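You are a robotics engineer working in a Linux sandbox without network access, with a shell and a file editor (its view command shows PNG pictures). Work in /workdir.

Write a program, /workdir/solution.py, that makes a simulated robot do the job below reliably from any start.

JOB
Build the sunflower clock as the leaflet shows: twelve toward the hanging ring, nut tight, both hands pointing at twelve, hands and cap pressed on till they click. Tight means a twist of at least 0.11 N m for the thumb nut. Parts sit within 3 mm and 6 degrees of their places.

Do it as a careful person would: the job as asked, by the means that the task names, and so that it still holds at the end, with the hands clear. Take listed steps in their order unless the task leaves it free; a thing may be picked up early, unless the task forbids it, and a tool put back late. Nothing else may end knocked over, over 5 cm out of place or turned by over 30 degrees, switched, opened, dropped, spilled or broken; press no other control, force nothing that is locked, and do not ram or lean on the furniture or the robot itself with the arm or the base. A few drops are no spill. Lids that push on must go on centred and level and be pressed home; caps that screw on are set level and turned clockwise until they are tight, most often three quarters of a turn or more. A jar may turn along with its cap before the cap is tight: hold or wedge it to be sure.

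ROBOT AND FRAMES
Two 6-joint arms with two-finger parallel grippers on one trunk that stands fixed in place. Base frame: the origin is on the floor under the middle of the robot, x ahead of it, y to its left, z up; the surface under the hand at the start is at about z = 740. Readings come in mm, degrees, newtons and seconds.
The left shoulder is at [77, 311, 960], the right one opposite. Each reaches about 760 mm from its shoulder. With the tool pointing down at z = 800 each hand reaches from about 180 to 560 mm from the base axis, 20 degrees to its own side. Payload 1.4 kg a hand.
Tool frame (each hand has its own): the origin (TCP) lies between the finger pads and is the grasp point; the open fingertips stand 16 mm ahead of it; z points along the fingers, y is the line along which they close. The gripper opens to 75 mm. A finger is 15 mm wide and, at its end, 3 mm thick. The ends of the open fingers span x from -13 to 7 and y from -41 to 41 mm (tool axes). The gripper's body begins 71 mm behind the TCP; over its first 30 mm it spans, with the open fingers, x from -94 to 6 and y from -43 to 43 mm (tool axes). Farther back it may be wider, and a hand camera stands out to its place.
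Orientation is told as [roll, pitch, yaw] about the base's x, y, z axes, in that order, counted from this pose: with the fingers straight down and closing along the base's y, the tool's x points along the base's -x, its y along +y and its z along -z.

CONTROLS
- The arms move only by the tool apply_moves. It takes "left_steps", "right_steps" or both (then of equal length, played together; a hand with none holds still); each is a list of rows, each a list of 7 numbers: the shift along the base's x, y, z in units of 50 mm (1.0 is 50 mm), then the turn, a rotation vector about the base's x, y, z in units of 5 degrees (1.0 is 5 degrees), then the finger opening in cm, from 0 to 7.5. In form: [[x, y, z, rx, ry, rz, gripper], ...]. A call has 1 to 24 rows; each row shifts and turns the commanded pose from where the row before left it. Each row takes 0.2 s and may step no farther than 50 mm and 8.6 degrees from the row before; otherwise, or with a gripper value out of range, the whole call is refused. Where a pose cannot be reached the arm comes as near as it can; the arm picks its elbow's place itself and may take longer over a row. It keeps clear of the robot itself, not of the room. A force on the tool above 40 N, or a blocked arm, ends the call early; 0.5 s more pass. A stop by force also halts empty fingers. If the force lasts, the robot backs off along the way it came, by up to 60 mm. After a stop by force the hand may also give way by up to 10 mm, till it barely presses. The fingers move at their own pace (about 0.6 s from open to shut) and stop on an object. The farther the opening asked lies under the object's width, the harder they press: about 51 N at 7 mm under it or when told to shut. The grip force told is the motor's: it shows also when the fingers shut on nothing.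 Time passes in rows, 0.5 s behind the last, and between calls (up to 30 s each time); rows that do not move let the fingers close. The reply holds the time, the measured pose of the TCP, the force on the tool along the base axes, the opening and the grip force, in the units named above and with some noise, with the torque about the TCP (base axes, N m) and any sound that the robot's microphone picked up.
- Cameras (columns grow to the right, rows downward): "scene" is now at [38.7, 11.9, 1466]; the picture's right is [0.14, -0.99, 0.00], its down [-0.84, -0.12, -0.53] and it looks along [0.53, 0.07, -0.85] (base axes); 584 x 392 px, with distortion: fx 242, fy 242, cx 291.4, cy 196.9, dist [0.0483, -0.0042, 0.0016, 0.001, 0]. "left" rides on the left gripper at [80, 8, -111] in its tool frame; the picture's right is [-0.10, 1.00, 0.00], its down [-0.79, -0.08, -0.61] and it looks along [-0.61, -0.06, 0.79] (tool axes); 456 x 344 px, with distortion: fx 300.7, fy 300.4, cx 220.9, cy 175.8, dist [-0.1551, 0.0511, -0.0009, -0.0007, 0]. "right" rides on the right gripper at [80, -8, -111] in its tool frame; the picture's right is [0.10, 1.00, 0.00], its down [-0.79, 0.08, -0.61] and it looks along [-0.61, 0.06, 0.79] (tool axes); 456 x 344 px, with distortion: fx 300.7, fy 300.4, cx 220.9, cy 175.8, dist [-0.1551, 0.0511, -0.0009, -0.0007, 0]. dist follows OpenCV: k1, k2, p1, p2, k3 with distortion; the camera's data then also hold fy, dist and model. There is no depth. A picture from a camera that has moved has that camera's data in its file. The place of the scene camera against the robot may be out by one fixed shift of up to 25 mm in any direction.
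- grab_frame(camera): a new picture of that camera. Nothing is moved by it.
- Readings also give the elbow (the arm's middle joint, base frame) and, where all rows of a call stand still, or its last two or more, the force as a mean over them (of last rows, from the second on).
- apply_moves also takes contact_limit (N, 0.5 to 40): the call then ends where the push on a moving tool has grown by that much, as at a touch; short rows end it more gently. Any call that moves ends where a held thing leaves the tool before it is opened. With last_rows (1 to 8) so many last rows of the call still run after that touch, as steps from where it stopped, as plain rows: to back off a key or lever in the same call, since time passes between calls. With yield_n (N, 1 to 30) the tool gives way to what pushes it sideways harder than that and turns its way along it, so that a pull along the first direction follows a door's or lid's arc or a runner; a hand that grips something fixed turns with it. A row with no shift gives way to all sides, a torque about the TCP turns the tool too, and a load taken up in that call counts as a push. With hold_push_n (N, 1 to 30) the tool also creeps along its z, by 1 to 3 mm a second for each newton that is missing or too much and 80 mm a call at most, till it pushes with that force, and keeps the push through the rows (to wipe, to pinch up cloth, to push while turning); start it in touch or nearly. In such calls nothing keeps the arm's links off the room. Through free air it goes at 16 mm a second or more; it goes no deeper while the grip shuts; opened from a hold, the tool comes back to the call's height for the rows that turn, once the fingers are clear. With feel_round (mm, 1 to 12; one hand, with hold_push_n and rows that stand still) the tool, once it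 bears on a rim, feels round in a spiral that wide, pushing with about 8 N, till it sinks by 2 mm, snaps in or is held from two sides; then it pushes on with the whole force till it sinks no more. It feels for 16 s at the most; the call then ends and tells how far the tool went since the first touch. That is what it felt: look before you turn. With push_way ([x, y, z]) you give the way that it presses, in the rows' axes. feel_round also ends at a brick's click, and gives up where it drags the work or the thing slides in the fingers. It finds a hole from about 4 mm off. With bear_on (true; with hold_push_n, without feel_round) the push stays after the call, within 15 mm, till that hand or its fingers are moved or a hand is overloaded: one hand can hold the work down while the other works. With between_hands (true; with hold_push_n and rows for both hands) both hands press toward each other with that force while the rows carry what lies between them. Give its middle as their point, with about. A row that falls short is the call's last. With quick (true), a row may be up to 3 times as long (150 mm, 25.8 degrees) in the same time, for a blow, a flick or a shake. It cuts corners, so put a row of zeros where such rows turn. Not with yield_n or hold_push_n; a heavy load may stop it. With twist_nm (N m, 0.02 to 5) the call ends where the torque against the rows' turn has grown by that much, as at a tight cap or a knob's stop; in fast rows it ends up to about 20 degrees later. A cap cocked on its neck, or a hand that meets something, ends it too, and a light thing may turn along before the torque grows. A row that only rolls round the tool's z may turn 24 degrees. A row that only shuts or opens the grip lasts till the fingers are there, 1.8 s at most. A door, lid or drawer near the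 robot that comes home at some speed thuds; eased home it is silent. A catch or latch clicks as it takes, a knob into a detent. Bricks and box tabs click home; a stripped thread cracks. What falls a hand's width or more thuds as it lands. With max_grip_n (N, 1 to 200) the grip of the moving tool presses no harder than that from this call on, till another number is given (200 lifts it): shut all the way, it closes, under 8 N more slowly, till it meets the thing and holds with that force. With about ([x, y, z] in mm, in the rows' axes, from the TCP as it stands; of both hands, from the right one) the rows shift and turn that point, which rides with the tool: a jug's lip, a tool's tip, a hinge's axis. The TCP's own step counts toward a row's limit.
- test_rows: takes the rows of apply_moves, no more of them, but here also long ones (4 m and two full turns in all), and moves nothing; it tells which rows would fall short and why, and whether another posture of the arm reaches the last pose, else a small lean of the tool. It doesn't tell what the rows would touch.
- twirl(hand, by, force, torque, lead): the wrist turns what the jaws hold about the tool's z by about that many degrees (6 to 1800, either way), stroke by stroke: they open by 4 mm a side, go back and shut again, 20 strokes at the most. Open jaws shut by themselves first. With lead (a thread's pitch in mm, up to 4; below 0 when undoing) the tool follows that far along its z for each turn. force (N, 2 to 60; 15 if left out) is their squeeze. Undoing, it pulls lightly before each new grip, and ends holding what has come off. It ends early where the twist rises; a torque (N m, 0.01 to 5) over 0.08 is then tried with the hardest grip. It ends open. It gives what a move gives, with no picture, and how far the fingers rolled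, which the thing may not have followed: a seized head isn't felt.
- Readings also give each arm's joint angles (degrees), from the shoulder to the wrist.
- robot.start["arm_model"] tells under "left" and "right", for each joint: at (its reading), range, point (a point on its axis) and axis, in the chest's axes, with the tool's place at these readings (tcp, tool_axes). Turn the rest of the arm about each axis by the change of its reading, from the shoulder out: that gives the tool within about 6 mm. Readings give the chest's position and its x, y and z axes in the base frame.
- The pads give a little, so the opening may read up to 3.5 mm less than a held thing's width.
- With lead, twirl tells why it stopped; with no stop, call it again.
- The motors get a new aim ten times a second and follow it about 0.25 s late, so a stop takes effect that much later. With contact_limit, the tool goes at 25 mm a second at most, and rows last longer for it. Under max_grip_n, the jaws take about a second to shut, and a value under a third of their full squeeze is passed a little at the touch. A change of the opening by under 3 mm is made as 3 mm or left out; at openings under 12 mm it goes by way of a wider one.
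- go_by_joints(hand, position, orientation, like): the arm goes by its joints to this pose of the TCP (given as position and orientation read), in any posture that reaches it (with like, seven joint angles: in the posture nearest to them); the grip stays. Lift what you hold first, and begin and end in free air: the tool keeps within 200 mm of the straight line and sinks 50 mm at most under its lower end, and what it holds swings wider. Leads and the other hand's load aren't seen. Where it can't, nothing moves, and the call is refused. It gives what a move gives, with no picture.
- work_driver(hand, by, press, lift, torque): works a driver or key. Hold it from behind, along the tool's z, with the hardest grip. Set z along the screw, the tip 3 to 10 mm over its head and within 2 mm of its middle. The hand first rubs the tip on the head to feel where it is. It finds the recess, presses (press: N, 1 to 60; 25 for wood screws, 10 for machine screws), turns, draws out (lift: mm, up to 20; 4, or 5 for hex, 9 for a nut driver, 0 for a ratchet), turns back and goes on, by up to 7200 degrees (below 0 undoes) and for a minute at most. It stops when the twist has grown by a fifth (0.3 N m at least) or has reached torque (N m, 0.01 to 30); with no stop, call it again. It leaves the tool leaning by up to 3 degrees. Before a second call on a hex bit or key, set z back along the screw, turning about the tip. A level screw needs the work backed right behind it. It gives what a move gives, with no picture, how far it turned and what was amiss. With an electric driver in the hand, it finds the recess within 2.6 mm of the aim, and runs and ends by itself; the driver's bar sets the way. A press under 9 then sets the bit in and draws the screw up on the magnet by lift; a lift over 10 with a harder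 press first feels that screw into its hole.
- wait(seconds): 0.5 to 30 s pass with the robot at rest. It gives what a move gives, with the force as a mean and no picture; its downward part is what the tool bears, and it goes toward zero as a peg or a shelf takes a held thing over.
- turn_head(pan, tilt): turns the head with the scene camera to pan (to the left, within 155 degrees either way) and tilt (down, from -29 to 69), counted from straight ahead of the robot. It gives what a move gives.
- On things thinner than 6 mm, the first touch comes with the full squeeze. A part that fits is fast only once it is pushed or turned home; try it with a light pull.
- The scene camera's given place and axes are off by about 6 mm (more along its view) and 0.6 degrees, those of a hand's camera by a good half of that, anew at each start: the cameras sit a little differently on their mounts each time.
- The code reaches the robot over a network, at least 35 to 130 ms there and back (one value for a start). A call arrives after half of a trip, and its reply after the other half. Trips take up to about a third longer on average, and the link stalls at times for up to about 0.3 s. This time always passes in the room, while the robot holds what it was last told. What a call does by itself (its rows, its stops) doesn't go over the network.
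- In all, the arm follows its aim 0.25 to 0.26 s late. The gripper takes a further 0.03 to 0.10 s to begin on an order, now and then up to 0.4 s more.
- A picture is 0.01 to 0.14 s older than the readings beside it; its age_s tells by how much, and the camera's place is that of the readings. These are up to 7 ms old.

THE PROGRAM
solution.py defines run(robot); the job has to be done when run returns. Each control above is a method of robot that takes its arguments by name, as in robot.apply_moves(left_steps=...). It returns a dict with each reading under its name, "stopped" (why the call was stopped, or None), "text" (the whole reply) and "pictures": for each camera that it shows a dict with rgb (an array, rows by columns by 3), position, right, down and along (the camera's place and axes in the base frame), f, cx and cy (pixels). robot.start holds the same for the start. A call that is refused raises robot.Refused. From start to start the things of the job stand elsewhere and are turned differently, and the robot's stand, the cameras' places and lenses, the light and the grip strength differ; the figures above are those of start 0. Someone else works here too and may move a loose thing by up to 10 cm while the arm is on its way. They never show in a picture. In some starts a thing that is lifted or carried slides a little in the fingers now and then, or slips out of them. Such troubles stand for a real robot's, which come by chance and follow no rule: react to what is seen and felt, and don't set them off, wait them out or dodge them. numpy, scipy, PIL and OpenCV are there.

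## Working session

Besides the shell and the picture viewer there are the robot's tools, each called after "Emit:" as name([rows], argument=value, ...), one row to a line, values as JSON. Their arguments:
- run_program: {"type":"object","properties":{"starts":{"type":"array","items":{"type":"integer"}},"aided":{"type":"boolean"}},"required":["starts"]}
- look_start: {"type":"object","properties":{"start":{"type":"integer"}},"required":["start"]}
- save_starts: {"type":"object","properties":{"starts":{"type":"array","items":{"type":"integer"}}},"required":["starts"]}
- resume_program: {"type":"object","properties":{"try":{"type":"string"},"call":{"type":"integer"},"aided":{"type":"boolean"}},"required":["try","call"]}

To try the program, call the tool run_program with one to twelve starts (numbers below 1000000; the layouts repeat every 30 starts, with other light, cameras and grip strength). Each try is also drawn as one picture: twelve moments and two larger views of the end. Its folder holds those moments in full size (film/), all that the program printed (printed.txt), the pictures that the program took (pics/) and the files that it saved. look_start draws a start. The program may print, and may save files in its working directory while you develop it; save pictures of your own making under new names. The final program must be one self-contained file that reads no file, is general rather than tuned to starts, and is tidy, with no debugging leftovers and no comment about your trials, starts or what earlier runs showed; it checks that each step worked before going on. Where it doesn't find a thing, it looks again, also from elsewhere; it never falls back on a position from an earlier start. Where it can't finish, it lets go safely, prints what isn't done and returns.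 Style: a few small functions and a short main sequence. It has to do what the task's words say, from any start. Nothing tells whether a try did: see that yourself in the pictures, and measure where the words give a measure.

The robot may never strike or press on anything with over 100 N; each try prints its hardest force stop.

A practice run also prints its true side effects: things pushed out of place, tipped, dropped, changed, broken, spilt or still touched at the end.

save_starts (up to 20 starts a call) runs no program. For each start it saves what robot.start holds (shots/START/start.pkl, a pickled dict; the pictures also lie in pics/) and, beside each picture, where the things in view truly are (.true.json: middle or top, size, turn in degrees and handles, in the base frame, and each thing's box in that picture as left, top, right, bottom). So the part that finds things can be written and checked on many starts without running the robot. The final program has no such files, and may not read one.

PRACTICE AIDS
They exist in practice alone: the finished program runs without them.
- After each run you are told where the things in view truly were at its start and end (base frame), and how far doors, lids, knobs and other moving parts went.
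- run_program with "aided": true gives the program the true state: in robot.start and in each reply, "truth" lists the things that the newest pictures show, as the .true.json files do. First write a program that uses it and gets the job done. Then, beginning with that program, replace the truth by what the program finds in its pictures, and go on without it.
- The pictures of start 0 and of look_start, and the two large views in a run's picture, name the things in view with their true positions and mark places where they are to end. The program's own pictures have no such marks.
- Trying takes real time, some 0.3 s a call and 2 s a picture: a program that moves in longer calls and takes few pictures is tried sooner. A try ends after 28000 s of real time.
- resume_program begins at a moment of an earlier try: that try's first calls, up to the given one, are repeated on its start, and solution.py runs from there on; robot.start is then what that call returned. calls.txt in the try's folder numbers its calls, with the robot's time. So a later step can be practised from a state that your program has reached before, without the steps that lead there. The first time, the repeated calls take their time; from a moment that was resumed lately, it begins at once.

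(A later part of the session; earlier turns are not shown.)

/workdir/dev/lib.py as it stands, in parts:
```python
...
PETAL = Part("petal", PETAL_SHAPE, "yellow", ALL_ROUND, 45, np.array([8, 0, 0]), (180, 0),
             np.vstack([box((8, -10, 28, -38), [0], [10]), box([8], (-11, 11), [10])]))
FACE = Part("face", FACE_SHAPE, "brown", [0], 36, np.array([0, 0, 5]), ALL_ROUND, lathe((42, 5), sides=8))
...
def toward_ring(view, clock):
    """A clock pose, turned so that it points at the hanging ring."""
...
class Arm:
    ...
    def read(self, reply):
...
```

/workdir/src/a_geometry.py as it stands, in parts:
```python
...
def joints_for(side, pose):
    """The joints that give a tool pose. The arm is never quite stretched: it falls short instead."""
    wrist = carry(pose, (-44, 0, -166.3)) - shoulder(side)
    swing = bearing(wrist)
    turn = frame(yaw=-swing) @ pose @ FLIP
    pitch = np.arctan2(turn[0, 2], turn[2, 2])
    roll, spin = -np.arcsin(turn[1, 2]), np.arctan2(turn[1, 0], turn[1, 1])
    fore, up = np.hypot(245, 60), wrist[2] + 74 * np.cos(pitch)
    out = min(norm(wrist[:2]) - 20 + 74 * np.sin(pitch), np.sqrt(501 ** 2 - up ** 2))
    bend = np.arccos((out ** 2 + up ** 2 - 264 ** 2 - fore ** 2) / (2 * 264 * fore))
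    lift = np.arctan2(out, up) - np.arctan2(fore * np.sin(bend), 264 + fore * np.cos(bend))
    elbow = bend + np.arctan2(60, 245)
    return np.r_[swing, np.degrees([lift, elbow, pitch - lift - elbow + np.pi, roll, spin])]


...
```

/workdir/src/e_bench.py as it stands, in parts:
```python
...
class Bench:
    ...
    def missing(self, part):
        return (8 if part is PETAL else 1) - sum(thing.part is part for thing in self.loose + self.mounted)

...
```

```bash
cd /workdir && cat src/e_bench.py
```

```text
# ---------------------------------------------------------------- knowing where things are

class Thing:
    def __init__(self, part, pose):
        self.part, self.pose = part, pose


class Relief:
    """The heights of what stands on the table, each widened a little, or much."""

    def __init__(self, things):
        heights = np.full((900, 500), TABLE, np.float32)
        solids = [carry(pose, points) for shape, pose in things for _, points in shape.solids]
        for points in sorted(solids, key=lambda points: points[:, 2].max()):
            cv2.fillConvexPoly(heights, cv2.convexHull(np.int32(points[:, :2] / 2 + (0.5, 450.5))), points[:, 2].max())
        self.maps = {wide: cv2.dilate(heights, np.ones((wide + 1,) * 2)) for wide in (2, 12)}

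    def under(self, points, wide=2):
        x, y = np.clip(points[:, :2] / 2 + (0.5, 450.5), 0, (499, 899)).astype(int).T
        return self.maps[wide][y, x]

    def resting(self, part, pose):
        """The height at which a part would lie at a place, and how far its pose may differ from that."""
        rim = carry(pose, part.shape.marks[::4, :3])
        low, high = np.percentile(self.under(np.vstack([rim + shift for shift in box((-4, 4), (-4, 4), [0])])), (0, 95))
        if part is BACK:
            return STAR, (5, 5, 2, 0.5, 0.5, 10)
        return (low + high) / 2, (5, 5, 3, 0.7, 0.7, 10) if high - low < 1 else (5, 5, 5, 8, 8, 10)


class Bench:
    """The arms, and what is known of the things on the table."""

    def __init__(self, robot):
        self.robot, self.arms = robot, [Arm(robot, side) for side in SIDES]
        self.tray, self.clock = None, Thing(BACK, None)
        self.loose, self.mounted = [], []  # mounted things have their poses in the clock's axes
        self.scene_shift, self.state = np.zeros(3), None
        self.doubt = np.diag(np.square([1.5, 1.2, 1.2, 2.5, 3, 2, *[2.5] * 6] * 2 + [30] * 3))  # see learn_errors

    def things(self, but=None):
        """The (shape, pose) pairs of the parts."""
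        held = {arm.held: arm.pose @ arm.hold for arm in self.arms if arm.held}
        parts = [(thing, held.get(thing, thing.pose)) for thing in (self.clock, *self.loose)]
        parts += [(thing, self.clock.pose @ thing.pose) for thing in self.mounted]
        return [(thing.part.shape, pose) for thing, pose in parts if thing is not but]

    def relief(self, but=None):
        return Relief([(TRAY, self.tray), (ROUND_TRAY, self.tray), (STAND, np.eye(4)), *self.things(but)])

    def missing(self, part):
        return (8 if part is PETAL else 1) - sum(thing.part is part for thing in self.loose + self.mounted)

    @property
    def work_spot(self):
        """A place on the board that both hands reach well."""
        return np.array([self.tray[0, 3] - 100, 10, STAR])

    def nearest_arm(self, thing):
        return min(self.arms, key=lambda arm: norm(thing.pose[:3, 3] - shoulder(arm.side)))

    def use(self, arm):
        for other in self.arms:
            if other is not arm:
                other.park()

    def spot_clock(self, view, middle, half, step, slack):
        """Searches a picture for the clock, by its face once that is on, else by its hub."""
        part, seat = next(((FACE, thing.pose) for thing in self.mounted if thing.part is FACE), (BACK, np.eye(4)))
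        height = STAR + seat[2, 3]
        found = spot(view, part, np.r_[middle[:2], height], half, step, 1, lambda _: (height, slack))
        if not found or found[0][1] < 0.3:
            raise Missed("the clock was not seen")
        return found[0][0] @ inv(seat)

    def overview(self):
        """A picture of the whole table, and the clock's pose in it."""
        self.use(None)
        picture = self.robot.grab_frame(camera="scene")["pictures"]["scene"]
        view = View(picture, white_balance(picture), frame(self.scene_shift) @ camera_pose(picture))
        _, guess = next(search(view, TRAY, "grey", range(-12, 13, 3), np.array([550, 50, BOARD]), (330, 700), 8))
        tray, share = fit([view], TRAY, guess, (40, 40, 15, 0.2, 0.2, 1), (20, 12, 8, 5, 3, 2, 2))
        if share < 0.35:
            raise Missed("the board was not seen")
        self.tray = level(tray, BOARD)
        view.pose = self.tray @ inv(tray) @ view.pose
        clock = self.spot_clock(view, carry(self.tray, (-90, 0, 0)), (295, 510), 2.5, (5, 5, 2, 0.1, 0.1, 10))
        return view, toward_ring(view, clock) if self.missing(FACE) or self.loose else clock

    def survey(self):
        view, self.clock.pose = self.overview()
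        self.loose = []
        for part in (FACE, PETAL, HOUR, MINUTE, CAP, NUT):
            count = self.missing(part)
            view.things = [(ROUND_TRAY, self.tray), *self.things()]
            resting = functools.partial(self.relief().resting, part)
            found = count and spot(view, part, carry(self.tray, (-90, 0, 0)), (295, 510), 2.5, count + 2, resting)
            self.loose += [Thing(part, pose) for pose, score in (found or [])[:count] if score > 0.4]

    def calibrate(self):
        """Finds the arms' errors from views of the clock, and then the scene camera's."""
        self.robot.turn_head(pan=5, tilt=58)
        self.clock.pose = self.overview()[1]
        for arm in self.arms:
            arm.find_fingers()
            self.use(arm)
            for back, height, turn, pitch in ((260, 990, 0, -15), (150, 930, 40, -14), (90, 890, 0, -20),
                                              (150, 900, -40, -26)):
                place = self.clock.pose[:3, 3]
                arm.travel(frame((*place[:2], height), bearing(place - shoulder(arm.side)) + turn)
                           @ frame((-back, 0, 0), pitch=pitch) @ FLIP)
                self.sight_clock(arm, (40, 40, 30, 8, 8, 10))
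                self.learn_errors(arm, moved=False)
        self.scene_shift[:2] += (self.clock.pose - self.overview()[1])[:2, 3]
        self.survey()

    def sight_clock(self, arm, slack=(10, 10, 5, 0.7, 0.7, 10)):
        """Looks where the clock is, and searches round that place if it isn't there."""
        view = arm.look(self.things(but=self.clock))
        pose, share = fit([view], BACK_SHAPE, self.clock.pose, slack)
        if share < 0.65:
            view.things = view.things[:2]
            pose = self.spot_clock(view, self.clock.pose[:3, 3], (200, 200), 2, slack)
            self.clock.pose = pose @ frame(yaw=45 * round(wrap(heading(self.clock.pose) - heading(pose)) / 45))
            view.things = view.things[:2] + self.things(but=self.clock)
            pose, share = fit([view], BACK_SHAPE, self.clock.pose, slack)
        if share < 0.5:
            raise Missed("the clock is not where it was")
        self.clock.pose = pose

    def learn_errors(self, arm, moved=True):
        """The clock, as just seen, lies level at a known height; a Kalman filter draws the arms' errors from that."""
        seen, own = inv(arm.pose) @ self.clock.pose, np.arange(12) + 12 * self.arms.index(arm)

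        def miss(x):
            return gap(frame((x[24], x[25], STAR), x[26]), arm.pose_at(arm.joints, x[own]) @ seen)

        if self.state is None or moved:
            self.state = np.r_[self.arms[0].errors, self.arms[1].errors, self.clock.pose[:2, 3],
                               heading(self.clock.pose)]
        slopes = rates(miss, self.state)
        for moved in (moved, True):
            doubt = self.doubt + np.diag(np.square([0.05] * 24 + [50.0 * moved] * 3))
            weights = inv(slopes @ doubt @ slopes.T + np.diag(np.square([1.5] * 3 + [0.3] * 3)))
            if miss(self.state) @ weights @ miss(self.state) < 40:
                break
        gain, before = doubt @ slopes.T @ weights, self.state
        for _ in range(3):
            self.state = before - gain @ (miss(self.state) - slopes @ (self.state - before))
        self.doubt = doubt - gain @ slopes @ doubt
        self.arms[0].errors, self.arms[1].errors = self.state[:12], self.state[12:24]
        self.clock.pose = arm.pose @ seen

    def sight_hold(self, arm, slack):
        """Looks how the held part sits in the hand."""
        view = arm.look(self.things(but=arm.held))
        pose, share = fit([view], arm.held.part.shape, arm.pose @ arm.hold, slack)
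        if share < 0.4:
            raise Missed(f"the {arm.held.part.name} is not in the hand")
        arm.hold = inv(arm.pose) @ pose

    def sight(self, arm, thing):
        """Makes sure of a thing's pose from close by."""
        if thing is self.clock:
            return self.sight_clock(arm)
        pose, share = fit([arm.look(self.things(but=thing))], thing.part.shape, thing.pose, (4, 4, 2, 0.7, 0.7, 3))
        if share < 0.5:
            raise Missed(f"the {thing.part.name} is not where it was")
        thing.pose = pose

    def locate(self, arm, thing):
        """Looks closely for a thing round its last place."""
        if thing is self.clock:
            self.sight_clock(arm)
            return self.learn_errors(arm)
        view = arm.look(self.things(but=thing))
        resting = functools.partial(self.relief(but=thing).resting, thing.part)
        found = spot(view, thing.part, thing.pose[:3, 3], (130, 130), 1.5, 3, resting)
        pose, score = max(found or [(thing.pose, 0)], key=lambda one: one[1] - apart(one[0], thing.pose) / 300)
        if score < 0.5:
            raise Missed(f"the {thing.part.name} is not where it was")
        thing.pose = pose


# ---------------------------------------------------------------- choosing grips

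ROOM = 7  # between an open finger and the part
PITCHES = (-10, 3, -22, -34, 16, 28)
BODY = np.vstack([box(range(-94, 11, 20), range(-48, 49, 16), [-68]), box((58, 80, 102), (-30, -10, 10, 30), (-89, -133)),
                  box((-85, -5), (-40, 40), (-160, -240))])
Plan = namedtuple("Plan", "arm tool target kind")


def grip(part, turn, pitch):
    """The tool's pose in a part's axes, with the fingertips' lowest edge at the part's hold."""
    return frame(part.hold + np.array([0, 0, abs(pitch) * 0.07]), turn, pitch) @ FLIP @ frame(-TIP)


def strain(relief, arm, tool, opening):
    """How awkward a tool pose is; infinite if it is out of reach or something is in the way."""
    if norm(tool[:3, 3] - shoulder(arm.side)) > 790 or (margin := joint_margin(q := joints_for(arm.side, tool))) < 0:
        return np.inf
    if (margin := min(margin, joint_margin(arm.joints_at(tool)))) < 0:
        return np.inf
    tips, body = carry(tool, fingers(opening).marks[::5, :3]), carry(tool, BODY)
    sunk = (relief.under(tips) - tips[:, 2]).max()
    if sunk > 6 or (relief.under(body, 12) - body[:, 2]).max() > -6:
        return np.inf
    return 10 / (margin + 3) + max(sunk, 0) / 3 + abs(tilt(tool @ FLIP) - 10) / 15 + abs(q[5]) / 300


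def holds(relief, part, poses, ways):
    """For each (arm, turn, pitch) that can hold a part at one of some poses: the least strain, and that pose."""
    best = {}
    for way in ways:
        tool = grip(part, *way[1:])
        costs = [strain(relief, way[0], pose @ tool, part.width + 2 * ROOM) for pose in poses]
        if min(costs, default=np.inf) < np.inf:
            best[way] = min(costs), poses[np.argmin(costs)]
    return best


def alike(part, pose):
    """The poses of a part that can't be told from one pose."""
    return [pose @ frame(yaw=yaw) for yaw in (ALL_ROUND if len(part.turns) == 1 else [0])]


def spare_places(bench, relief, thing):
    """Free, flat places for a thing, clear of the clock's way to the work spot; the nearest come first."""
    radius = thing.part.shape.radius
    way = np.linspace(bench.clock.pose[:2, 3], bench.work_spot[:2], 8)
    disc = lathe((radius + 5, 0), (radius * 0.6, 0), (radius * 0.2, 0), sides=20)
    places = []
    for place in box(range(290, 600, 15), bench.tray[1, 3] + np.arange(-450, 451, 15), [0]):
        heights = np.r_[relief.under(place + disc), relief.under(place + disc, 12)]
        if np.ptp(heights) < 1 and heights[0] < BOARD + 1 and norm(way - place[:2], axis=1).min() > 155 + radius:
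            places.append(place + (0, 0, heights[0]))

    def awkward(place):
        return norm(place - thing.pose[:3, 3]) / 3 + max(60, min(abs(norm(place - shoulder(s)) - 480) for s in SIDES))

    chosen = []
    for place in sorted(places, key=awkward):
        if all(norm(place - other) > 60 for other in chosen):
            chosen.append(place)
    return chosen[:8]


def plan(bench, thing, goal, aside=False):
    """How to take a thing to its goal, or else to a place from which it can be taken there. None if out of reach."""
    part, relief = thing.part, bench.relief(but=thing)
    ways = list(itertools.product(bench.arms, part.turns, PITCHES))
    takes = holds(relief, part, alike(part, thing.pose), ways)
    sets = holds(relief, part, alike(part, goal), [way for way in ways if part is not PETAL or way[1] == 180])

    def best(first, then):
        return min(((way, first[way][0] + then[way][0]) for way in first if way in then), key=second, default=(None, 50))

    way, target = best(takes, sets)[0], None
    if way and not aside:
        target = sets[way][1]
    elif takes and part is not BACK:
        least = np.inf
        for rank, place in enumerate(spare_places(bench, relief, thing)):
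            for yaw in range(0, 360, 30) if len(part.turns) > 1 else [0]:
                there = holds(relief, part, alike(part, frame(place, yaw)), {**takes, **sets})
                (one, cost), more = best(takes, there), best(there, sets)[1]
                if one and cost + more + rank / 8 < least:
                    way, target, least = one, there[one][1], cost + more + rank / 8
            if least < 3 + rank:
                break
    if target is not None:
        thing.pose = takes[way][1]
        return Plan(way[0], thing.pose @ grip(part, *way[1:]), target, "set" if apart(target, goal) < 1 else "move")


def plan_drag(bench, thing):
    """How to draw a thing that can't be gripped to a spare place, with the shut fingers' tips on top of it."""
    part, relief = thing.part, bench.relief(but=thing)
    arm = bench.nearest_arm(thing)
    outline_points = carry(thing.pose, part.shape.marks[::4, :3])
    floor = relief.under(outline_points).max()

    def bumps(place):
        shifts = np.linspace(0, place - thing.pose[:3, 3], 20)
        return sum(relief.under(outline_points + shift, 12).max() > max(floor, BOARD) + 1 for shift in shifts) + (
            20 * (place[2] > floor + 1))

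    place = min(spare_places(bench, relief, thing), key=bumps)
    target = frame(place, heading(thing.pose))
    options = []
    for touch, lean, turn in itertools.product(part.touches, (-25, 0, 20, 30, 38, 45, 50), (0, 90, -90)):
        point = carry(thing.pose, touch)
        tool = frame(point, bearing(point - shoulder(arm.side)), -lean) @ frame(yaw=turn) @ FLIP @ frame(-TIP)
        overhang = floor - relief.under(point + box((-6, 6), (-6, 6), [0])).min()
        options.append((tool, strain(relief, arm, tool, 0) + norm(touch[:2] - part.hold[:2]) / 30 + overhang / 4))
    tool, cost = min(options, key=second)
    if cost == np.inf:
        raise Missed(f"the {part.name} is out of reach")
    return Plan(arm, tool, target, "drag")
```

```bash
cd /workdir && cat src/f_steps.py
```

```text
# ---------------------------------------------------------------- handling

HOVER = 60
PECKS = [(0, 0), (0, 0), (1, 0), (-1, 0), (0, 1), (0, -1), (1.5, 1.5), (-1.5, -1.5), (1.5, -1.5), (-1.5, 1.5)]


def close_in(bench, thing, choose):
    """Hovers over a thing and looks at it closely, till the plan chosen for it stays the same."""
    step = choose()
    for _ in range(4):
        bench.use(step.arm)
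        step.arm.opening = 75
        step.arm.travel(raised(step.tool, HOVER))
        bench.locate(step.arm, thing)
        last, step = step, choose()
        if step.arm is last.arm and abs(gap(last.tool, step.tool)).max() < 40:
            return step
    raise Missed(f"no grip on the {thing.part.name} was found")


def pick(bench, thing, arm, tool):
    """Grips a thing, with the fingertips down on what it lies on."""
    part, hold = thing.part, inv(thing.pose) @ tool
    arm.opening = part.width + 2 * ROOM
    arm.slide(raised(tool, 22))
    bench.sight(arm, thing)
    tool = frame(carry(thing.pose @ hold, TIP) - carry(tool, TIP)) @ tool
    for _ in range(3):
        miss = carry(tool, TIP) - carry(arm.pose, TIP)
        if norm(miss[:2]) < 1.2:
            break
        arm.edge(TIP, miss * (1, 1, 0))
    arm.slide(raised(arm.pose, miss[2] - (0 if part is BACK else 6)), 10, learn=False)
    if (carry(arm.pose, TIP) - carry(tool, TIP))[2] > 5:
        raise Missed(f"the fingers did not get down beside the {part.name}")
    arm.set_opening(0)
    if abs(arm.width + 1 - part.width) > 4:
        raise Missed(f"the {part.name} was not caught")
    arm.held, arm.hold = thing, inv(arm.pose) @ thing.pose


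def let_go(arm, rise=30):
    if arm.held:
        arm.held.pose, arm.held = arm.pose @ arm.hold, None
    arm.set_opening(min(arm.width + 2 * ROOM, 75))
    arm.slide(raised(arm.pose, rise))


def lift(bench, thing, arm, tool):
    pick(bench, thing, arm, tool)
    tips = carry(arm.pose, box((-2, 6), [0], [16]))
    guess = arm.pose @ arm.hold
    guess[2, 3] = tips[:, 2].min() - thing.part.hold[2]
    arm.hold = inv(arm.pose) @ guess
    bench.sight_hold(arm, (3, 3, 0.5, 0.5, 0.5, 10))
    arm.slide(raised(arm.pose, 15))


def set_down(arm, pose):
    tool = pose @ inv(arm.hold)
    arm.travel(raised(tool, 12))
    arm.slide(raised(tool, -6), 8, learn=False)
    let_go(arm)


def drag(thing, arm, tool, target):
    """Draws a thing along with the shut fingers' tips on top of it."""
    arm.opening = 0
    arm.slide(raised(tool, 12))
    arm.slide(raised(tool, -8), 8, learn=False)
    point = carry(tool, TIP) + target[:3, 3] - thing.pose[:3, 3]
    point[2] = carry(tool, TIP)[2]
    end = frame(point, bearing(point - shoulder(arm.side)), -10) @ FLIP @ frame(-TIP)
    arm.follow(arm.line(raised(tool, -8), raised(end, -8), 12), learn=False)
    arm.slide(raised(arm.pose, 30))
    thing.pose = target


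def fetch(bench, thing, goal, aside=False):
    """Takes a thing into a hand that can bring it to its goal, or else only moves it out of the way."""
    for _ in range(5):
        step = close_in(bench, thing, lambda: plan(bench, thing, goal, aside) or plan_drag(bench, thing))
        if step.kind == "drag":
            drag(thing, *step[:3])
            continue
        lift(bench, thing, step.arm, step.tool)
        if step.kind == "set":
            return step.arm, inv(goal) @ step.target
        set_down(step.arm, step.target)
        if aside:
            return None
    raise Missed(f"the {thing.part.name} can't be brought to its place")


def shift_clock(bench, goal):
    """Slides the clock back over the board by its boss."""
    step = close_in(bench, bench.clock, lambda: plan(bench, bench.clock, goal))
    pick(bench, bench.clock, step.arm, step.tool)
    step.arm.slide(goal @ inv(step.arm.hold), 15, learn=False)
    let_go(step.arm, HOVER)
    bench.sight_clock(step.arm)


def lower(bench, arm, seat, point, entry):
    """Lowers the held part by eye, in small steps, and tells how far over its seat it was held up."""
    waits, pressed, lowest = 6, 0, np.inf
    while pressed < 6:
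        bench.sight_clock(arm)
        goal, pose = bench.clock.pose @ seat, arm.pose @ arm.hold
        shift, turn = carry(goal, point) - carry(pose, point), wrap(heading(goal) - heading(pose))
        height, turn = -shift[2], turn * (abs(turn) > 0.6)
        if height < entry - 2.5:
            arm.slide(raised(arm.pose, -height - 3), 6, learn=False)
            return (carry(arm.pose @ arm.hold, point) - carry(goal, point))[2]
        drop = np.clip(height - entry - 1.5, 2, 3)
        if height < entry + 2.5 and waits and (norm(shift[:2]) > 0.4 or turn):
            waits, drop = waits - 1, 0
        elif height < entry + 2.5:
            waits = 0
        pressed, lowest = drop + pressed * (height > lowest - 0.7), min(lowest, height)
        arm.edge(carry(arm.hold, point), np.r_[shift[:2], -drop], turn)
    return height


def insert(bench, arm, seat, point, entry):
    """Lowers the held part onto its seat; a point of it has to find its way in at a height over the seat."""
    arm.travel(raised(bench.clock.pose @ seat, entry + 25) @ inv(arm.hold))
    bench.locate(arm, bench.clock)
    for peck in PECKS:
        arm.slide(raised(bench.clock.pose @ seat, entry + 6) @ inv(arm.hold))
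        bench.sight_hold(arm, (1, 1, 1, 1, 1, 2))
        if lower(bench, arm, seat @ frame((*peck, 0)), point, entry) < entry / 2:
            return
    raise Missed(f"the {arm.held.part.name} did not go in")


def mount(bench, arm, seat):
    thing = arm.held
    let_go(arm, 45)
    bench.loose.remove(thing)
    thing.pose = seat
    bench.mounted.append(thing)
    bench.sight_clock(arm)
    view = arm.look(bench.things(but=thing))
    pose, share = fit([view], thing.part.shape, bench.clock.pose @ seat, (5, 5, 2, 3, 3, 5))
    return gap(bench.clock.pose @ seat, pose), share


# ---------------------------------------------------------------- the steps

def free_slot(bench, petal, clock):
    """The free slot that suits the hand nearest to a petal, and how far it is turned from facing that hand."""
    side = bench.nearest_arm(petal).side
    facing = bearing(shoulder(side) - clock[:3, 3])
    slots = [(slot, wrap(heading(clock @ slot) - facing)) for slot in SLOTS
             if all(thing.pose is not slot for thing in bench.mounted)]
    return min(slots, key=lambda one: SIDES[side] * one[1] if abs(one[1]) < 85 else 100 + abs(one[1]))


def centre_clock(bench):
    """Brings the clock back to where both hands reach it."""
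    goal = frame(bench.work_spot, heading(bench.clock.pose))
    way = np.linspace(bench.clock.pose[:2, 3], goal[:2, 3], 6)
    for thing in bench.loose:
        distances = norm(carry(thing.pose, thing.part.shape.points)[:, None, :2] - way, axis=2).min(0)
        if distances[-1] < 150 or distances.min() < 100:
            place = goal @ free_slot(bench, thing, goal)[0] if thing.part is PETAL else raised(goal, 10)
            fetch(bench, thing, place, aside=True)
    if apart(bench.clock.pose, goal) > 20:
        shift_clock(bench, goal)


def set_petal(bench):
    petal = min((thing for thing in bench.loose if thing.part is PETAL),
                key=lambda thing: (bench.nearest_arm(thing).side == "left", apart(thing.pose, bench.clock.pose)))
    slot, turn = free_slot(bench, petal, bench.clock.pose)
    if abs(turn) > 85:
        shift_clock(bench, frame(bench.work_spot, heading(bench.clock.pose) - np.clip(turn, -110, 110)))
        slot, turn = free_slot(bench, petal, bench.clock.pose)
    arm, _ = fetch(bench, petal, bench.clock.pose @ slot)
    insert(bench, arm, slot, np.array([-37.0, 0, 0]), 7.35)
    mount(bench, arm, slot)


def run(robot):
    bench = Bench(robot)
    bench.calibrate()
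    centre_clock(bench)
    for _ in range(8):
        set_petal(bench)
```

```bash
cd /workdir/dev && cat build.py shim.py traces.py e2.py fits.py util.py; cat mock.py
```

```text
"""build.py lib|dev|final|<name> [try call]   (resume from the last mark at that call)"""
import sys,glob,pickle,base64,zlib
mode=sys.argv[1]
src=''.join(open(f).read() for f in sorted(glob.glob('/workdir/src/*.py')))
shim=open('/workdir/dev/shim.py').read()
open('/workdir/dev/lib.py','w').write(src+shim)
if mode=='lib': sys.exit()
if mode!='final':
    src+='\n'+shim
    if mode!='dev': src+='\n'+open(f'/workdir/dev/{mode}.py').read()
    src+='\n'+open('/workdir/dev/traces.py').read()
    if len(sys.argv)>2:
        d=glob.glob(f'/workdir/runs/{sys.argv[2]}*')[0]
        marks=[m for m in pickle.load(open(d+'/log.pkl','rb'))['marks'] if m[0]==int(sys.argv[3])]
        print('resume',d,[m[1] for m in marks])
        src+=f"\nRESUME = zlib.decompress(base64.b64decode({base64.b64encode(zlib.compress(marks[-1][2]))!r}))\n"
open('/workdir/solution.py','w').write(src)
compile(src,'solution.py','exec')


# ---------------------------------------------------------------- development shim
import pickle, time, os, traceback, base64, zlib
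np.set_printoptions(precision=1, suppress=True, linewidth=200)
LOG, FITS, MARKS = [], [], []
NOW = {"t": 0.0, "n": 0, "pic": 0, "truth": [], "bench": None, "loud": True}
ALL_PARTS = {p.name: p for p in (BACK, PETAL, FACE, NUT, HOUR, MINUTE, CAP)}
RESUME = None
TRUE_NAMES = {"petal": "wooden petal", "face": "seed face", "cap": "end cap"}


def shape_name(shape):
    for k, v in globals().items():
        if v is shape:
            return k
    for w in range(-3, 80):
        if fingers(w) is shape:
            return f"fingers({w})"


class Spy:
    def __init__(self, robot):
        self.real, self.start, self.Refused = robot, robot.start, robot.Refused

    def __getattr__(self, name):
        if name.startswith("__") or name == "real":

        def call(**kw):
            r = getattr(self.real, name)(**kw)
            NOW["n"] += 1
            NOW["t"] = r.get("t", NOW["t"])
            NOW["reply"] = r
            if r.get("pictures"):
                NOW["pic"] = NOW["n"]
                NOW["truth"] = r.get("truth", [])
            b = NOW["bench"]
            LOG.append((NOW["n"], name, kw, {k: v for k, v in r.items() if k != "pictures"},
                        b and [(a.aim.copy(), a.errors.copy()) for a in b.arms]))
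            extra = [l for l in r["text"].split("\n") if l and not l.startswith(("left_", "right_", "chest", "head", "t:")) and "joints allow" not in l]
            if extra and name != "grab_frame":
                say("   >>", name, " | ".join(extra)[:300])
            return r
        return call


def say(*a):
    line = " ".join(str(x) for x in [f"[{NOW['n']} {NOW['t']:.0f}s]", *[round(float(x), 2) if isinstance(x, (float, np.floating)) else x for x in a]])
    with open("say.txt", "a") as f:
        f.write(line + "\n")


def pp(P):
    return np.r_[P[:3, 3], heading(P)]


def true_near(thing, pose):
    t = [t for t in NOW["truth"] if t["name"] == TRUE_NAMES.get(thing.part.name, thing.part.name)]
    if not t:
        return ""
    t = min(t, key=lambda t: norm(np.array(t["centre"]) - pose[:3, 3]))
    return f"true {t['centre']} {t['yaw']} tilt {t['tilt']}"


def state(b):
    things = [b.clock, *b.loose, *b.mounted]
    idx = lambda t: None if t is None else [i for i, u in enumerate(things) if u is t][0]
    return pickle.dumps(dict(
        bench={k: v for k, v in vars(b).items() if k not in ("robot", "arms", "clock", "loose", "mounted")},
        things=[{**vars(t), "part": t.part.name} for t in things], nloose=len(b.loose),
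        arms=[{**{k: v for k, v in vars(a).items() if k != "robot"}, "held": idx(a.held)} for a in b.arms], n=NOW["n"], t=NOW["t"]))


def restore(blob, robot):
    d = pickle.loads(blob)
    b = Bench.__new__(Bench)
    vars(b).update(d["bench"], robot=robot)
    things = []
    for t in d["things"]:
        th = Thing(ALL_PARTS[t["part"]], t["pose"])
        vars(th).update({k: v for k, v in t.items() if k != "part"})
        things.append(th)
    b.clock, b.loose, b.mounted = things[0], things[1:1 + d["nloose"]], things[1 + d["nloose"]:]
    for t in b.mounted:
        t.pose = next((s for s in SLOTS if np.allclose(s, t.pose)), t.pose)
    b.arms = []
    for a in d["arms"]:
        arm = Arm.__new__(Arm)
        vars(arm).update(a, robot=robot, held=None if a["held"] is None else things[a["held"]])
        b.arms.append(arm)
    NOW["n"], NOW["t"], NOW["bench"] = d["n"], d["t"], b
    return b


def dump():
    pickle.dump(dict(log=LOG, fits=FITS, marks=MARKS), open("log.pkl", "wb"))


def brief(x):
    if isinstance(x, Thing):
        return f"{x.part.name}{pp(x.pose)}"
    if isinstance(x, Arm):
        return x.side[0].upper()
    if isinstance(x, Part):
        return x.name
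    if isinstance(x, Plan):
        return f"{x.kind} {x.arm.side[0].upper()} tool{pp(x.tool @ FLIP)} lean {tilt(x.tool @ FLIP):.0f} to{pp(x.target)}"
    if isinstance(x, np.ndarray):
        return str(pp(x) if x.shape == (4, 4) else x)
    if isinstance(x, (tuple, list)):
        return "(" + " ".join(brief(y) for y in x) + ")"
    if isinstance(x, (float, np.floating)):
        return f"{x:.2f}"
    if isinstance(x, Bench) or callable(x):
        return ""
    return str(x)


def trace(owner, name, after=None, before=True, mark=True):
    ns = globals() if owner is None else None
    f = ns.get(name) if ns else getattr(owner, name, None)
    if f is None:
        return

    @functools.wraps(f)
    def g(*a, **k):
        if mark and NOW["bench"] and NOW["bench"].clock.pose is not None:
            MARKS.append((NOW["n"], name, state(NOW["bench"])))
        if before:
            say(name, *[brief(x) for x in a])
        pre = NOW["bench"] and dict(clock=NOW["bench"].clock.pose, holds=[x.hold for x in NOW["bench"].arms])
        try:
            r = f(*a, **k)
        except Missed as e:
            if not getattr(e, "told", 0):
                say("  MISSED in", name, e)
                e.told = 1
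            raise
        if after:
            after(r, pre, *a, **k)
        return r
    if ns:
        ns[name] = g
    else:
        setattr(owner, name, g)


_fit = fit


def fit(views, shape, guess, slack, reaches=(12, 8, 5, 3, 2, 2), **k):
    pose, share = _fit(views, shape, guess, slack, reaches, **k)
    FITS.append(dict(n=NOW["pic"], views=[(getattr(v, "number", None), v.pose.copy(), [(shape_name(s), p.copy()) for s, p in v.things]) for v in views],
                     shape=shape_name(shape), guess=guess.copy(), slack=slack, reaches=reaches, pose=pose, share=share))
    NOW["share"] = share
    return pose, share


_view = View.__init__


def _view_init(self, *a, **k):
    _view(self, *a, **k)
    self.number = NOW["pic"]


View.__init__ = _view_init
_bench = Bench.__init__


def _bench_init(self, robot):
    _bench(self, robot)
    NOW["bench"] = self


Bench.__init__ = _bench_init

ret = lambda r, pre, *a, **k: say("  ->", brief(r))
for _n in "attempt centre_clock set_petal set_face screw_nut press_on shift_clock fetch set_down drag insert lift put_away".split():
    trace(None, _n)
trace(None, "close_in", ret, before=False, mark=False)
trace(None, "mount", ret)
trace(None, "pick", lambda r, pre, b, th, arm, tool: say("  picked off", gap(tool, arm.pose), "dz", arm.pose[2, 3] - tool[2, 3], "w", arm.width, "F", arm.force), before=False, mark=False)
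trace(Bench, "sight_clock", lambda r, pre, b, arm, *a, **k: NOW.get("quiet") or say("  clock", pp(b.clock.pose), "d", gap(pre["clock"], b.clock.pose), "tilt", tilt(b.clock.pose), "share", NOW["share"], true_near(b.clock, b.clock.pose)), before=False, mark=False)
trace(Bench, "learn_errors", lambda r, pre, b, arm, *a, **k: say("  errors", arm.errors, "clock", pp(b.clock.pose), "tilt", tilt(b.clock.pose)), before=False, mark=False)
trace(Bench, "sight", lambda r, pre, b, arm, th: say("  sight", brief(th), NOW["share"]), before=False, mark=False)
_lower = lower
def lower(*a, **k):
    NOW["quiet"] = 1
    try:
        r = _lower(*a, **k)
        say("  lower ->", r)
        return r
    finally:
        NOW["quiet"] = 0
trace(Bench, "sight_hold", lambda r, pre, b, arm, *a, **k: say("  hold", np.r_[arm.hold[:3, 3]], "d", gap(pre["holds"][b.arms.index(arm)], arm.hold), "share", NOW["share"], "at", pp(arm.pose @ arm.hold), "tilt", tilt(arm.pose @ arm.hold), true_near(arm.held, arm.pose @ arm.hold)), before=False, mark=False)
trace(Bench, "locate", lambda r, pre, b, arm, th: say("  located", brief(th), "tilt", tilt(th.pose), true_near(th, th.pose)), before=False, mark=False)
trace(Bench, "survey", lambda r, pre, b: say("survey", b.scene_shift, "tray", pp(b.tray), "clock", pp(b.clock.pose), *[brief(t) for t in b.loose]), before=False, mark=False)
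trace(Arm, "find_fingers", lambda r, pre, arm: say("  mount", gap(arm.told_mount, arm.mount), NOW["share"]), before=False, mark=False)
trace(Arm, "edge", lambda r, pre, arm, point, shift, turn=0: say("     edge", np.array2string(shift, precision=2), turn * 1.0, "z", carry(arm.pose, point)[2] - STAR, "sh", NOW["share"], "lag", arm.aim - arm.joints, "F", arm.force), before=False, mark=False)
_run = run


def run(robot):
    robot = Spy(robot)
    t0 = time.time()
    try:
        if "main" in globals():
            main(restore(RESUME, robot) if RESUME else Bench(robot))
        else:
            if RESUME:
                Bench.__init__ = lambda self, robot: (vars(self).update(vars(restore(RESUME, robot))), NOW.update(bench=self))[0]
                Bench.calibrate = lambda self: None
            _run(robot)
    except Exception:
        say(traceback.format_exc())
        print(traceback.format_exc()[-700:])
    finally:
        if NOW["bench"] and NOW["bench"].clock.pose is not None:
            MARKS.append((NOW["n"], "end", state(NOW["bench"])))
        dump()
        print("calls", NOW["n"], "sim", NOW["t"], "real", round(time.time() - t0), "cpu", round(time.process_time()))
def main(bench):
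    bench.calibrate()
    centre_clock(bench)
    for _ in range(2):
        set_petal(bench)
"""fits.py try [n ...|a-b] [shape=NAME] [s=2] [cols=3] [crop=0] : overlay of the last fit(s) in each picture"""
import sys,glob;sys.path.insert(0,'/workdir/dev')
from util import *
import lib
from lib import *
def run_dir(t): return glob.glob(f'/workdir/runs/{t}*')[0]
def load(t): return pickle.load(open(run_dir(t)+'/log.pkl','rb'))
_g={}
def pic_file(t,number):
    d=run_dir(t);L=_g.setdefault(t,None) or load(t);_g[t]=L
    ns=[l[0] for l in L['log'] if l[1]=='grab_frame']
    fs=sorted(glob.glob(f'{d}/pics/*.png'),key=lambda f:int(f.split('/')[-1].split('_')[0]))[-len(ns):]
    return fs[ns.index(number)]
def view_of(t,number,pose,things):
    d=run_dir(t);L=_g.setdefault(t,None) or load(t);_g[t]=L
    f=pic_file(t,number);cam=f[:-4].split('_')[-1];p=loadpic(f)
    if cam=='scene' or not L['marks']: g=white_balance(p)
    else: g=[a for a in pickle.loads(L['marks'][-1][2])['arms'] if a['side']==cam][0]['gains']
    return View(p,g,pose,[(eval(s),P) for s,P in things])
if __name__=='__main__':
    t=sys.argv[1];opt=dict(s='2',cols='3',crop='0',shape='',all='');ns=[]
    for a in sys.argv[2:]:
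        if '=' in a: k,v=a.split('=');opt[k]=v
        elif '-' in a: ns+=range(int(a.split('-')[0]),int(a.split('-')[1])+1)
        else: ns.append(int(a))
    F=[f for f in load(t)['fits'] if (not ns or f['n'] in ns) and opt['shape'] in f['shape']]
    if not opt['all']:
        best={}
        for f in F:
            k=f['n'],f['shape']
            if k not in best or f['share']>best[k]['share']: best[k]=f
        F=list(best.values())
    ims=[]
    for f in F:
        v=view_of(t,*f['views'][0]);im=draw(v,eval(f['shape']),f['pose'],float(opt['s']),crop=int(opt['crop']))
        if v.rgb.shape[0]==344: im=im[::-1,::-1].copy()
        cv2.putText(im,f"{f['n']} {f['shape']} {f['share']:.2f}",(4,16),0,.55,(255,0,255),2);ims.append(im)
    sheet(ims,int(opt['cols']));print(len(ims))
import sys,json,pickle,cv2,numpy as np
sys.path.insert(0,'/workdir/dev')
np.set_printoptions(precision=2,suppress=True,linewidth=170)
def loadpic(path):
    d=json.load(open(path[:-4]+'.json')); d={k:(np.array(v) if isinstance(v,list) else v) for k,v in d.items()}
    d['rgb']=cv2.imread(path)[:,:,::-1].copy(); return d

def draw(view,shape,pose,s=2,im=None,crop=0):
    import lib
    if im is None: im=cv2.resize((view.rgb[:,:,::-1]*255).astype(np.uint8),None,fx=s,fy=s,interpolation=cv2.INTER_CUBIC)
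    m,c,px,n=lib.outline(view,shape,pose)
    if len(m):
        off,sure=lib.find_edges(view,c,px,n,2)
        for u,o,w in zip(px,off,sure):
            cv2.circle(im,tuple(np.int32(((u+.5)*s-.5)*16)),12,(255,0,0) if w>.2 and abs(o)<1 else (255,0,255),-1,cv2.LINE_AA,4)
    if crop:
        u=np.int32(view.project(pose[:3,3])*s);im=cv2.copyMakeBorder(im,crop,crop,crop,crop,0);u=np.clip(u,0,np.array(im.shape[1::-1])-2*crop);im=im[u[1]:u[1]+2*crop,u[0]:u[0]+2*crop]
    return im
def sheet(ims,cols,out='/tmp/a.png'):
    H=max(i.shape[0] for i in ims);W=max(i.shape[1] for i in ims);M=np.zeros((-(-len(ims)//cols)*H,cols*W,3),np.uint8)
    for k,i in enumerate(ims): M[k//cols*H:k//cols*H+i.shape[0],k%cols*W:k%cols*W+i.shape[1]]=i
    cv2.imwrite(out,M)
import sys;sys.path.insert(0,'/workdir/dev')
from ts import *
PARTS={'wooden petal':PETAL,'seed face':FACE,'thumb nut':NUT,'end cap':CAP,'hour hand':HOUR,'minute hand':MINUTE}
def bench_of(s):
    class R: start=pickle.load(open(f'/workdir/shots/{s}/start.pkl','rb'))
    b=Bench(R);T=truth(s);seen=[]
    c=[t for t in T if t['name']=='clock back'][0];b.clock.pose=frame((*c['centre'][:2],STAR),c['yaw']+90)@frame((-12,0,0))
    tr=[t for t in T if 'board' in t['name']];b.tray=frame((*tr[0]['centre'][:2],BOARD)) if tr else level(b.clock.pose,BOARD)
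    for t in T:
        if t['name'] in PARTS:
            p=PARTS[t['name']];yaw=t['yaw']+(90 if p in(FACE,HOUR,MINUTE) else 0);h=p.shape.points[:,2].max()
            P=frame(t['centre'],yaw)@frame(({HOUR.name:-15.5,MINUTE.name:-25.5}.get(p.name,0),0,-h/2))
            if t.get('tilt',0)>3:
                r=b.relief();best=None
                for a in range(0,360,15):
                    Q=frame(t['centre'])@frame(yaw=a)@frame(pitch=t['tilt'])@frame(yaw=yaw-a)@frame((0,0,-h/2));m=carry(Q,p.shape.marks[:,:3]);pen=(Relief([(TRAY,b.tray)]).under(m)-m[:,2]).max()
                    if best is None or pen<best[0]: best=pen,Q
                if p is PETAL: P=best[1]
            b.loose.append(Thing(p,P))
    return b
if __name__=='__main__':
  for s in map(int,sys.argv[1:] or range(30)):
    b=bench_of(s);o=[];t0=time.time()
    def do(th,goal,aside=False):
        txt=th.part.name[:3]
        for _ in range(4):
            p=plan(b,th,goal,aside)
            if p is None:
                try: p=plan_drag(b,th)
                except Missed: txt+=f' FAIL{th.pose[:2,3]}';break
                txt+=f' D{apart(th.pose,p.target):.0f}'
            txt+=f" {p.arm.side[0]}{tilt(p.tool@FLIP):.0f}";th.pose=p.target
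            if p.kind=='set' or aside and p.kind=='move': break
        else: txt+=' FAIL'
        o.append(txt)
    def slot_for(th,clock):
        side=min(SIDES,key=lambda s:norm(shoulder(s)-th.pose[:3,3]));az=bearing(clock[:3,3]-shoulder(side))
        free=[S for S in SLOTS if not any(m.pose is S for m in b.mounted)]
        off=[wrap(heading(clock@S)+180-az) for S in free]
        k=min(range(len(free)),key=lambda k:SIDES[side]*off[k] if abs(off[k])<85 else 100+abs(off[k]))
        return free[k],off[k]
    W=frame(b.work_spot,heading(b.clock.pose))
    for th in list(b.loose):
        pts=carry(th.pose,th.part.shape.points)[:,:2]
        if norm(pts-W[:2,3],axis=1).min()<150 or min(norm(pts-w,axis=1).min() for w in np.linspace(b.clock.pose[:2,3],W[:2,3],6))<100:
            do(th,W@slot_for(th,W)[0] if th.part is PETAL else raised(W,10),True);o[-1]='*'+o[-1]
    do(b.clock,W)
    for th in sorted([t for t in b.loose if t.part is PETAL],key=lambda t:norm(t.pose[:3,3]-shoulder('left')) if t.pose[1,3]>10 else 0):
        S,off=slot_for(th,b.clock.pose)
        if abs(off)>85: do(b.clock,b.clock.pose@frame(yaw=-np.clip(off,-110,110)));S,off=slot_for(th,b.clock.pose)
        do(th,b.clock.pose@S);b.loose.remove(th);th.pose=S;b.mounted.append(th)
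    for p,z in((FACE,10),(NUT,28),(HOUR,38.7),(MINUTE,50),(CAP,59)):
        for th in [t for t in b.loose if t.part is p]:
            do(th,raised(b.clock.pose,z+(3 if p is CAP else 0)));b.loose.remove(th);th.pose=frame((0,0,z));b.mounted.append(th)
    print(s,round(time.time()-t0),'|'.join(o).replace('pet ','p '),round(heading(b.clock.pose)))
```

View /workdir/start0/pics/000_scene.png

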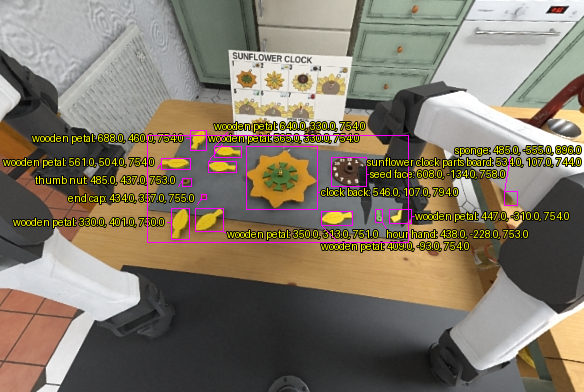

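```bash
cd /workdir && python - <<'E'
import re
p='src/a_geometry.py';s=open(p).read()
s=s.replace("""    out = min(norm(wrist[:2]) - 20 + 74 * np.sin(pitch), np.sqrt(501 ** 2 - up ** 2))
    bend = np.arccos((out ** 2 + up ** 2 - 264 ** 2 - fore ** 2) / (2 * 264 * fore))
""","""    out = min(norm(wrist[:2]) - 20 + 74 * np.sin(pitch), np.sqrt(max(501 ** 2 - up ** 2, 0)))
    bend = np.arccos(np.clip((out ** 2 + up ** 2 - 264 ** 2 - fore ** 2) / (2 * 264 * fore), -1, 1))
""")
open(p,'w').write(s)
p='src/e_bench.py';s=open(p).read()
s=s.replace("""        return view, toward_ring(view, clock) if self.missing(FACE) or self.loose else clock
""","""        return view, clock if self.is_on(FACE) else toward_ring(view, clock)
""")
s=s.replace("""    @property
    def work_spot""","""    def is_on(self, part):
        return sum(thing.part is part for thing in self.mounted) == (8 if part is PETAL else 1)

    @property
    def work_spot""")
open(p,'w').write(s)
E
python dev/build.py e2
```

```text
(no output)
```

Emit:
run_program(starts=[0], aided=true)

```text
start 0: the program ran to its end; ended at 26 s after 17 calls; force stops 0; side effects: none; picture: runs/013_start0/film.png
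truly, at the start (base frame, mm): clock back middle [546.0, 107.0, 794.0], turned -90.0 degrees; wooden petal middle [350.0, 313.0, 751.0], turned 137.0 degrees; wooden petal middle [330.0, 401.0, 750.0], turned 1.0 degrees; wooden petal middle [565.0, 330.0, 754.0], turned 90.0 degrees; wooden petal middle [640.0, 330.0, 754.0], turned 90.0 degrees; wooden petal middle [447.0, -310.0, 754.0], turned -60.0 degrees; wooden petal middle [409.0, -93.0, 754.0], turned 107.0 degrees; wooden petal middle [561.0, 504.0, 754.0], turned -82.0 degrees; wooden petal middle [688.0, 460.0, 754.0], turned -3.0 degrees; seed face middle [608.0, -134.0, 758.0], turned -90.0 degrees; thumb nut middle [485.0, 437.0, 753.0], turned -90.0 degrees; hour hand middle [438.0, -228.0, 753.0], turned -90.0 degrees; minute hand middle [558.0, -254.0, 753.0], turned -90.0 degrees; end cap middle [434.0, 357.0, 755.0], turned 126.0 degrees; sunflower clock parts board middle [534.0, 107.0, 744.0], turned -90.0 degrees; sponge middle [485.0, -555.0, 896.0]
truly, at the end (base frame, mm): clock back middle [546.0, 107.0, 794.0], turned -90.0 degrees; wooden petal middle [350.0, 313.0, 751.0], turned 137.0 degrees; wooden petal middle [330.0, 401.0, 750.0], turned 1.0 degrees; wooden petal middle [565.0, 330.0, 754.0], turned 90.0 degrees; wooden petal middle [640.0, 330.0, 754.0], turned 90.0 degrees; wooden petal middle [447.0, -310.0, 754.0], turned -60.0 degrees; wooden petal middle [409.0, -93.0, 754.0], turned 107.0 degrees; wooden petal middle [561.0, 504.0, 754.0], turned -82.0 degrees; wooden petal middle [688.0, 460.0, 754.0], turned -3.0 degrees; seed face middle [608.0, -134.0, 758.0], turned -90.0 degrees; thumb nut middle [485.0, 437.0, 753.0], turned -90.0 degrees; hour hand middle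 [438.0, -228.0, 753.0], turned -90.0 degrees; minute hand middle [558.0, -254.0, 753.0], turned -90.0 degrees; end cap middle [434.0, 357.0, 755.0], turned 126.0 degrees; sunflower clock parts board middle [534.0, 107.0, 744.0], turned -90.0 degrees
 "solution.py", line 1346, in run
    main(restore(RESUME, robot) if RESUME else Bench(robot))
    ~~~~^^^^^^^^^^^^^^^^^^^^^^^^^^^^^^^^^^^^^^^^^^^^^^^^^^^^
  File "solution.py", line 1309, in main
    bench.calibrate()
    ~~~~~~~~~~~~~~~^^
  File "solution.py", line 748, in calibrate
    self.sight_clock(arm, (40, 40, 30, 8, 8, 10))
    ~~~~~~~~~~~~~~~~^^^^^^^^^^^^^^^^^^^^^^^^^^^^^
  File "solution.py", line 1263, in g
    r = f(*a, **k)
  File "solution.py", line 759, in sight_clock
    pose = self.spot_clock(view, self.clock.pose[:3, 3], (200, 200), 2, slack)
  File "solution.py", line 709, in spot_clock
    raise Missed("the clock was not seen")
<run_path>.Missed: the clock was not seen

calls 17 sim 26.2 real 22 cpu 2
```

```bash
cd /workdir && cat runs/013*/say.txt | cut -c1-260 | head -60; python dev/fits.py 013 s=1.3 cols=3 shape=BACK
```

```text
[5 6s]   mount [-2.3  0.4  8.5  0.   0.1  0.2] 0.9
[7 10s]   clock [539.3 109.6 780.6   2.4] d [ -1.6 -12.    5.4  -1.4  -0.5   1.8] tilt 1.49 share 0.86 true [546.0, 107.0, 794.0] -90.0 tilt 0
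[7 10s]   errors [-0.   0.3  0.3 -0.  -0.1  0.  -0.1  0.4  0.4  0.4  1.  -0.3] clock [535.7 113.9 773.1   2.2] tilt 0.02
[9 13s]   clock [531.7 105.  772.9   2. ] d [-4.4 -8.7 -0.2 -0.7 -0.7 -0.2] tilt 0.98 share 0.89 true [546.0, 107.0, 794.0] -90.0 tilt 0
[9 13s]   errors [ 0.3  0.2  0.2  1.1 -2.  -0.5 -0.1  0.4  0.4  0.4  0.5 -3. ] clock [526.2  99.9 773.   -0.6] tilt 0.34
[11 16s]   clock [526.4 102.7 774.1  -0.6] d [ 0.2  2.7  1.1  0.1 -0.2  0. ] tilt 0.38 share 0.9 true [546.0, 107.0, 794.0] -90.0 tilt 0
[11 16s]   errors [ 0.2  0.3  0.   2.1 -1.5 -0.3 -0.   0.5  0.5  0.5  0.7 -2.7] clock [523.3 105.  773.3  -0.2] tilt 0.24
[13 19s]   clock [522.8 106.8 773.1  -0.4] d [-0.5  1.8 -0.2  0.4  0.1 -0.2] tilt 0.23 share 0.89 true [546.0, 107.0, 794.0] -90.0 tilt 0
[13 19s]   errors [ 0.2  0.2  0.1  2.9 -1.5 -0.6  0.1  0.5  0.5  0.5  0.6 -2.7] clock [520.  107.  773.1  -0.2] tilt 0.16
[14 19s]   mount [ 4.8 -2.  -1.4  0.1  0.   0.1] 0.92
[17 26s]   MISSED in sight_clock the clock was not seen
[17 26s] Traceback (most recent call last):
  File "solution.py", line 1346, in run
    main(restore(RESUME, robot) if RESUME else Bench(robot))
    ~~~~^^^^^^^^^^^^^^^^^^^^^^^^^^^^^^^^^^^^^^^^^^^^^^^^^^^^
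  File "solution.py", line 1309, in main
    bench.calibrate()
    ~~~~~~~~~~~~~~~^^
  File "solution.py", line 748, in calibrate
    self.sight_clock(arm, (40, 40, 30, 8, 8, 10))
    ~~~~~~~~~~~~~~~~^^^^^^^^^^^^^^^^^^^^^^^^^^^^^
  File "solution.py", line 1263, in g
    r = f(*a, **k)
  File "solution.py", line 759, in sight_clock
    pose = self.spot_clock(view, self.clock.pose[:3, 3], (200, 200), 2, slack)
  File "solution.py", line 709, in spot_clock
    raise Missed("the clock was not seen")
<run_path>.Missed: the clock was not seen

6
```

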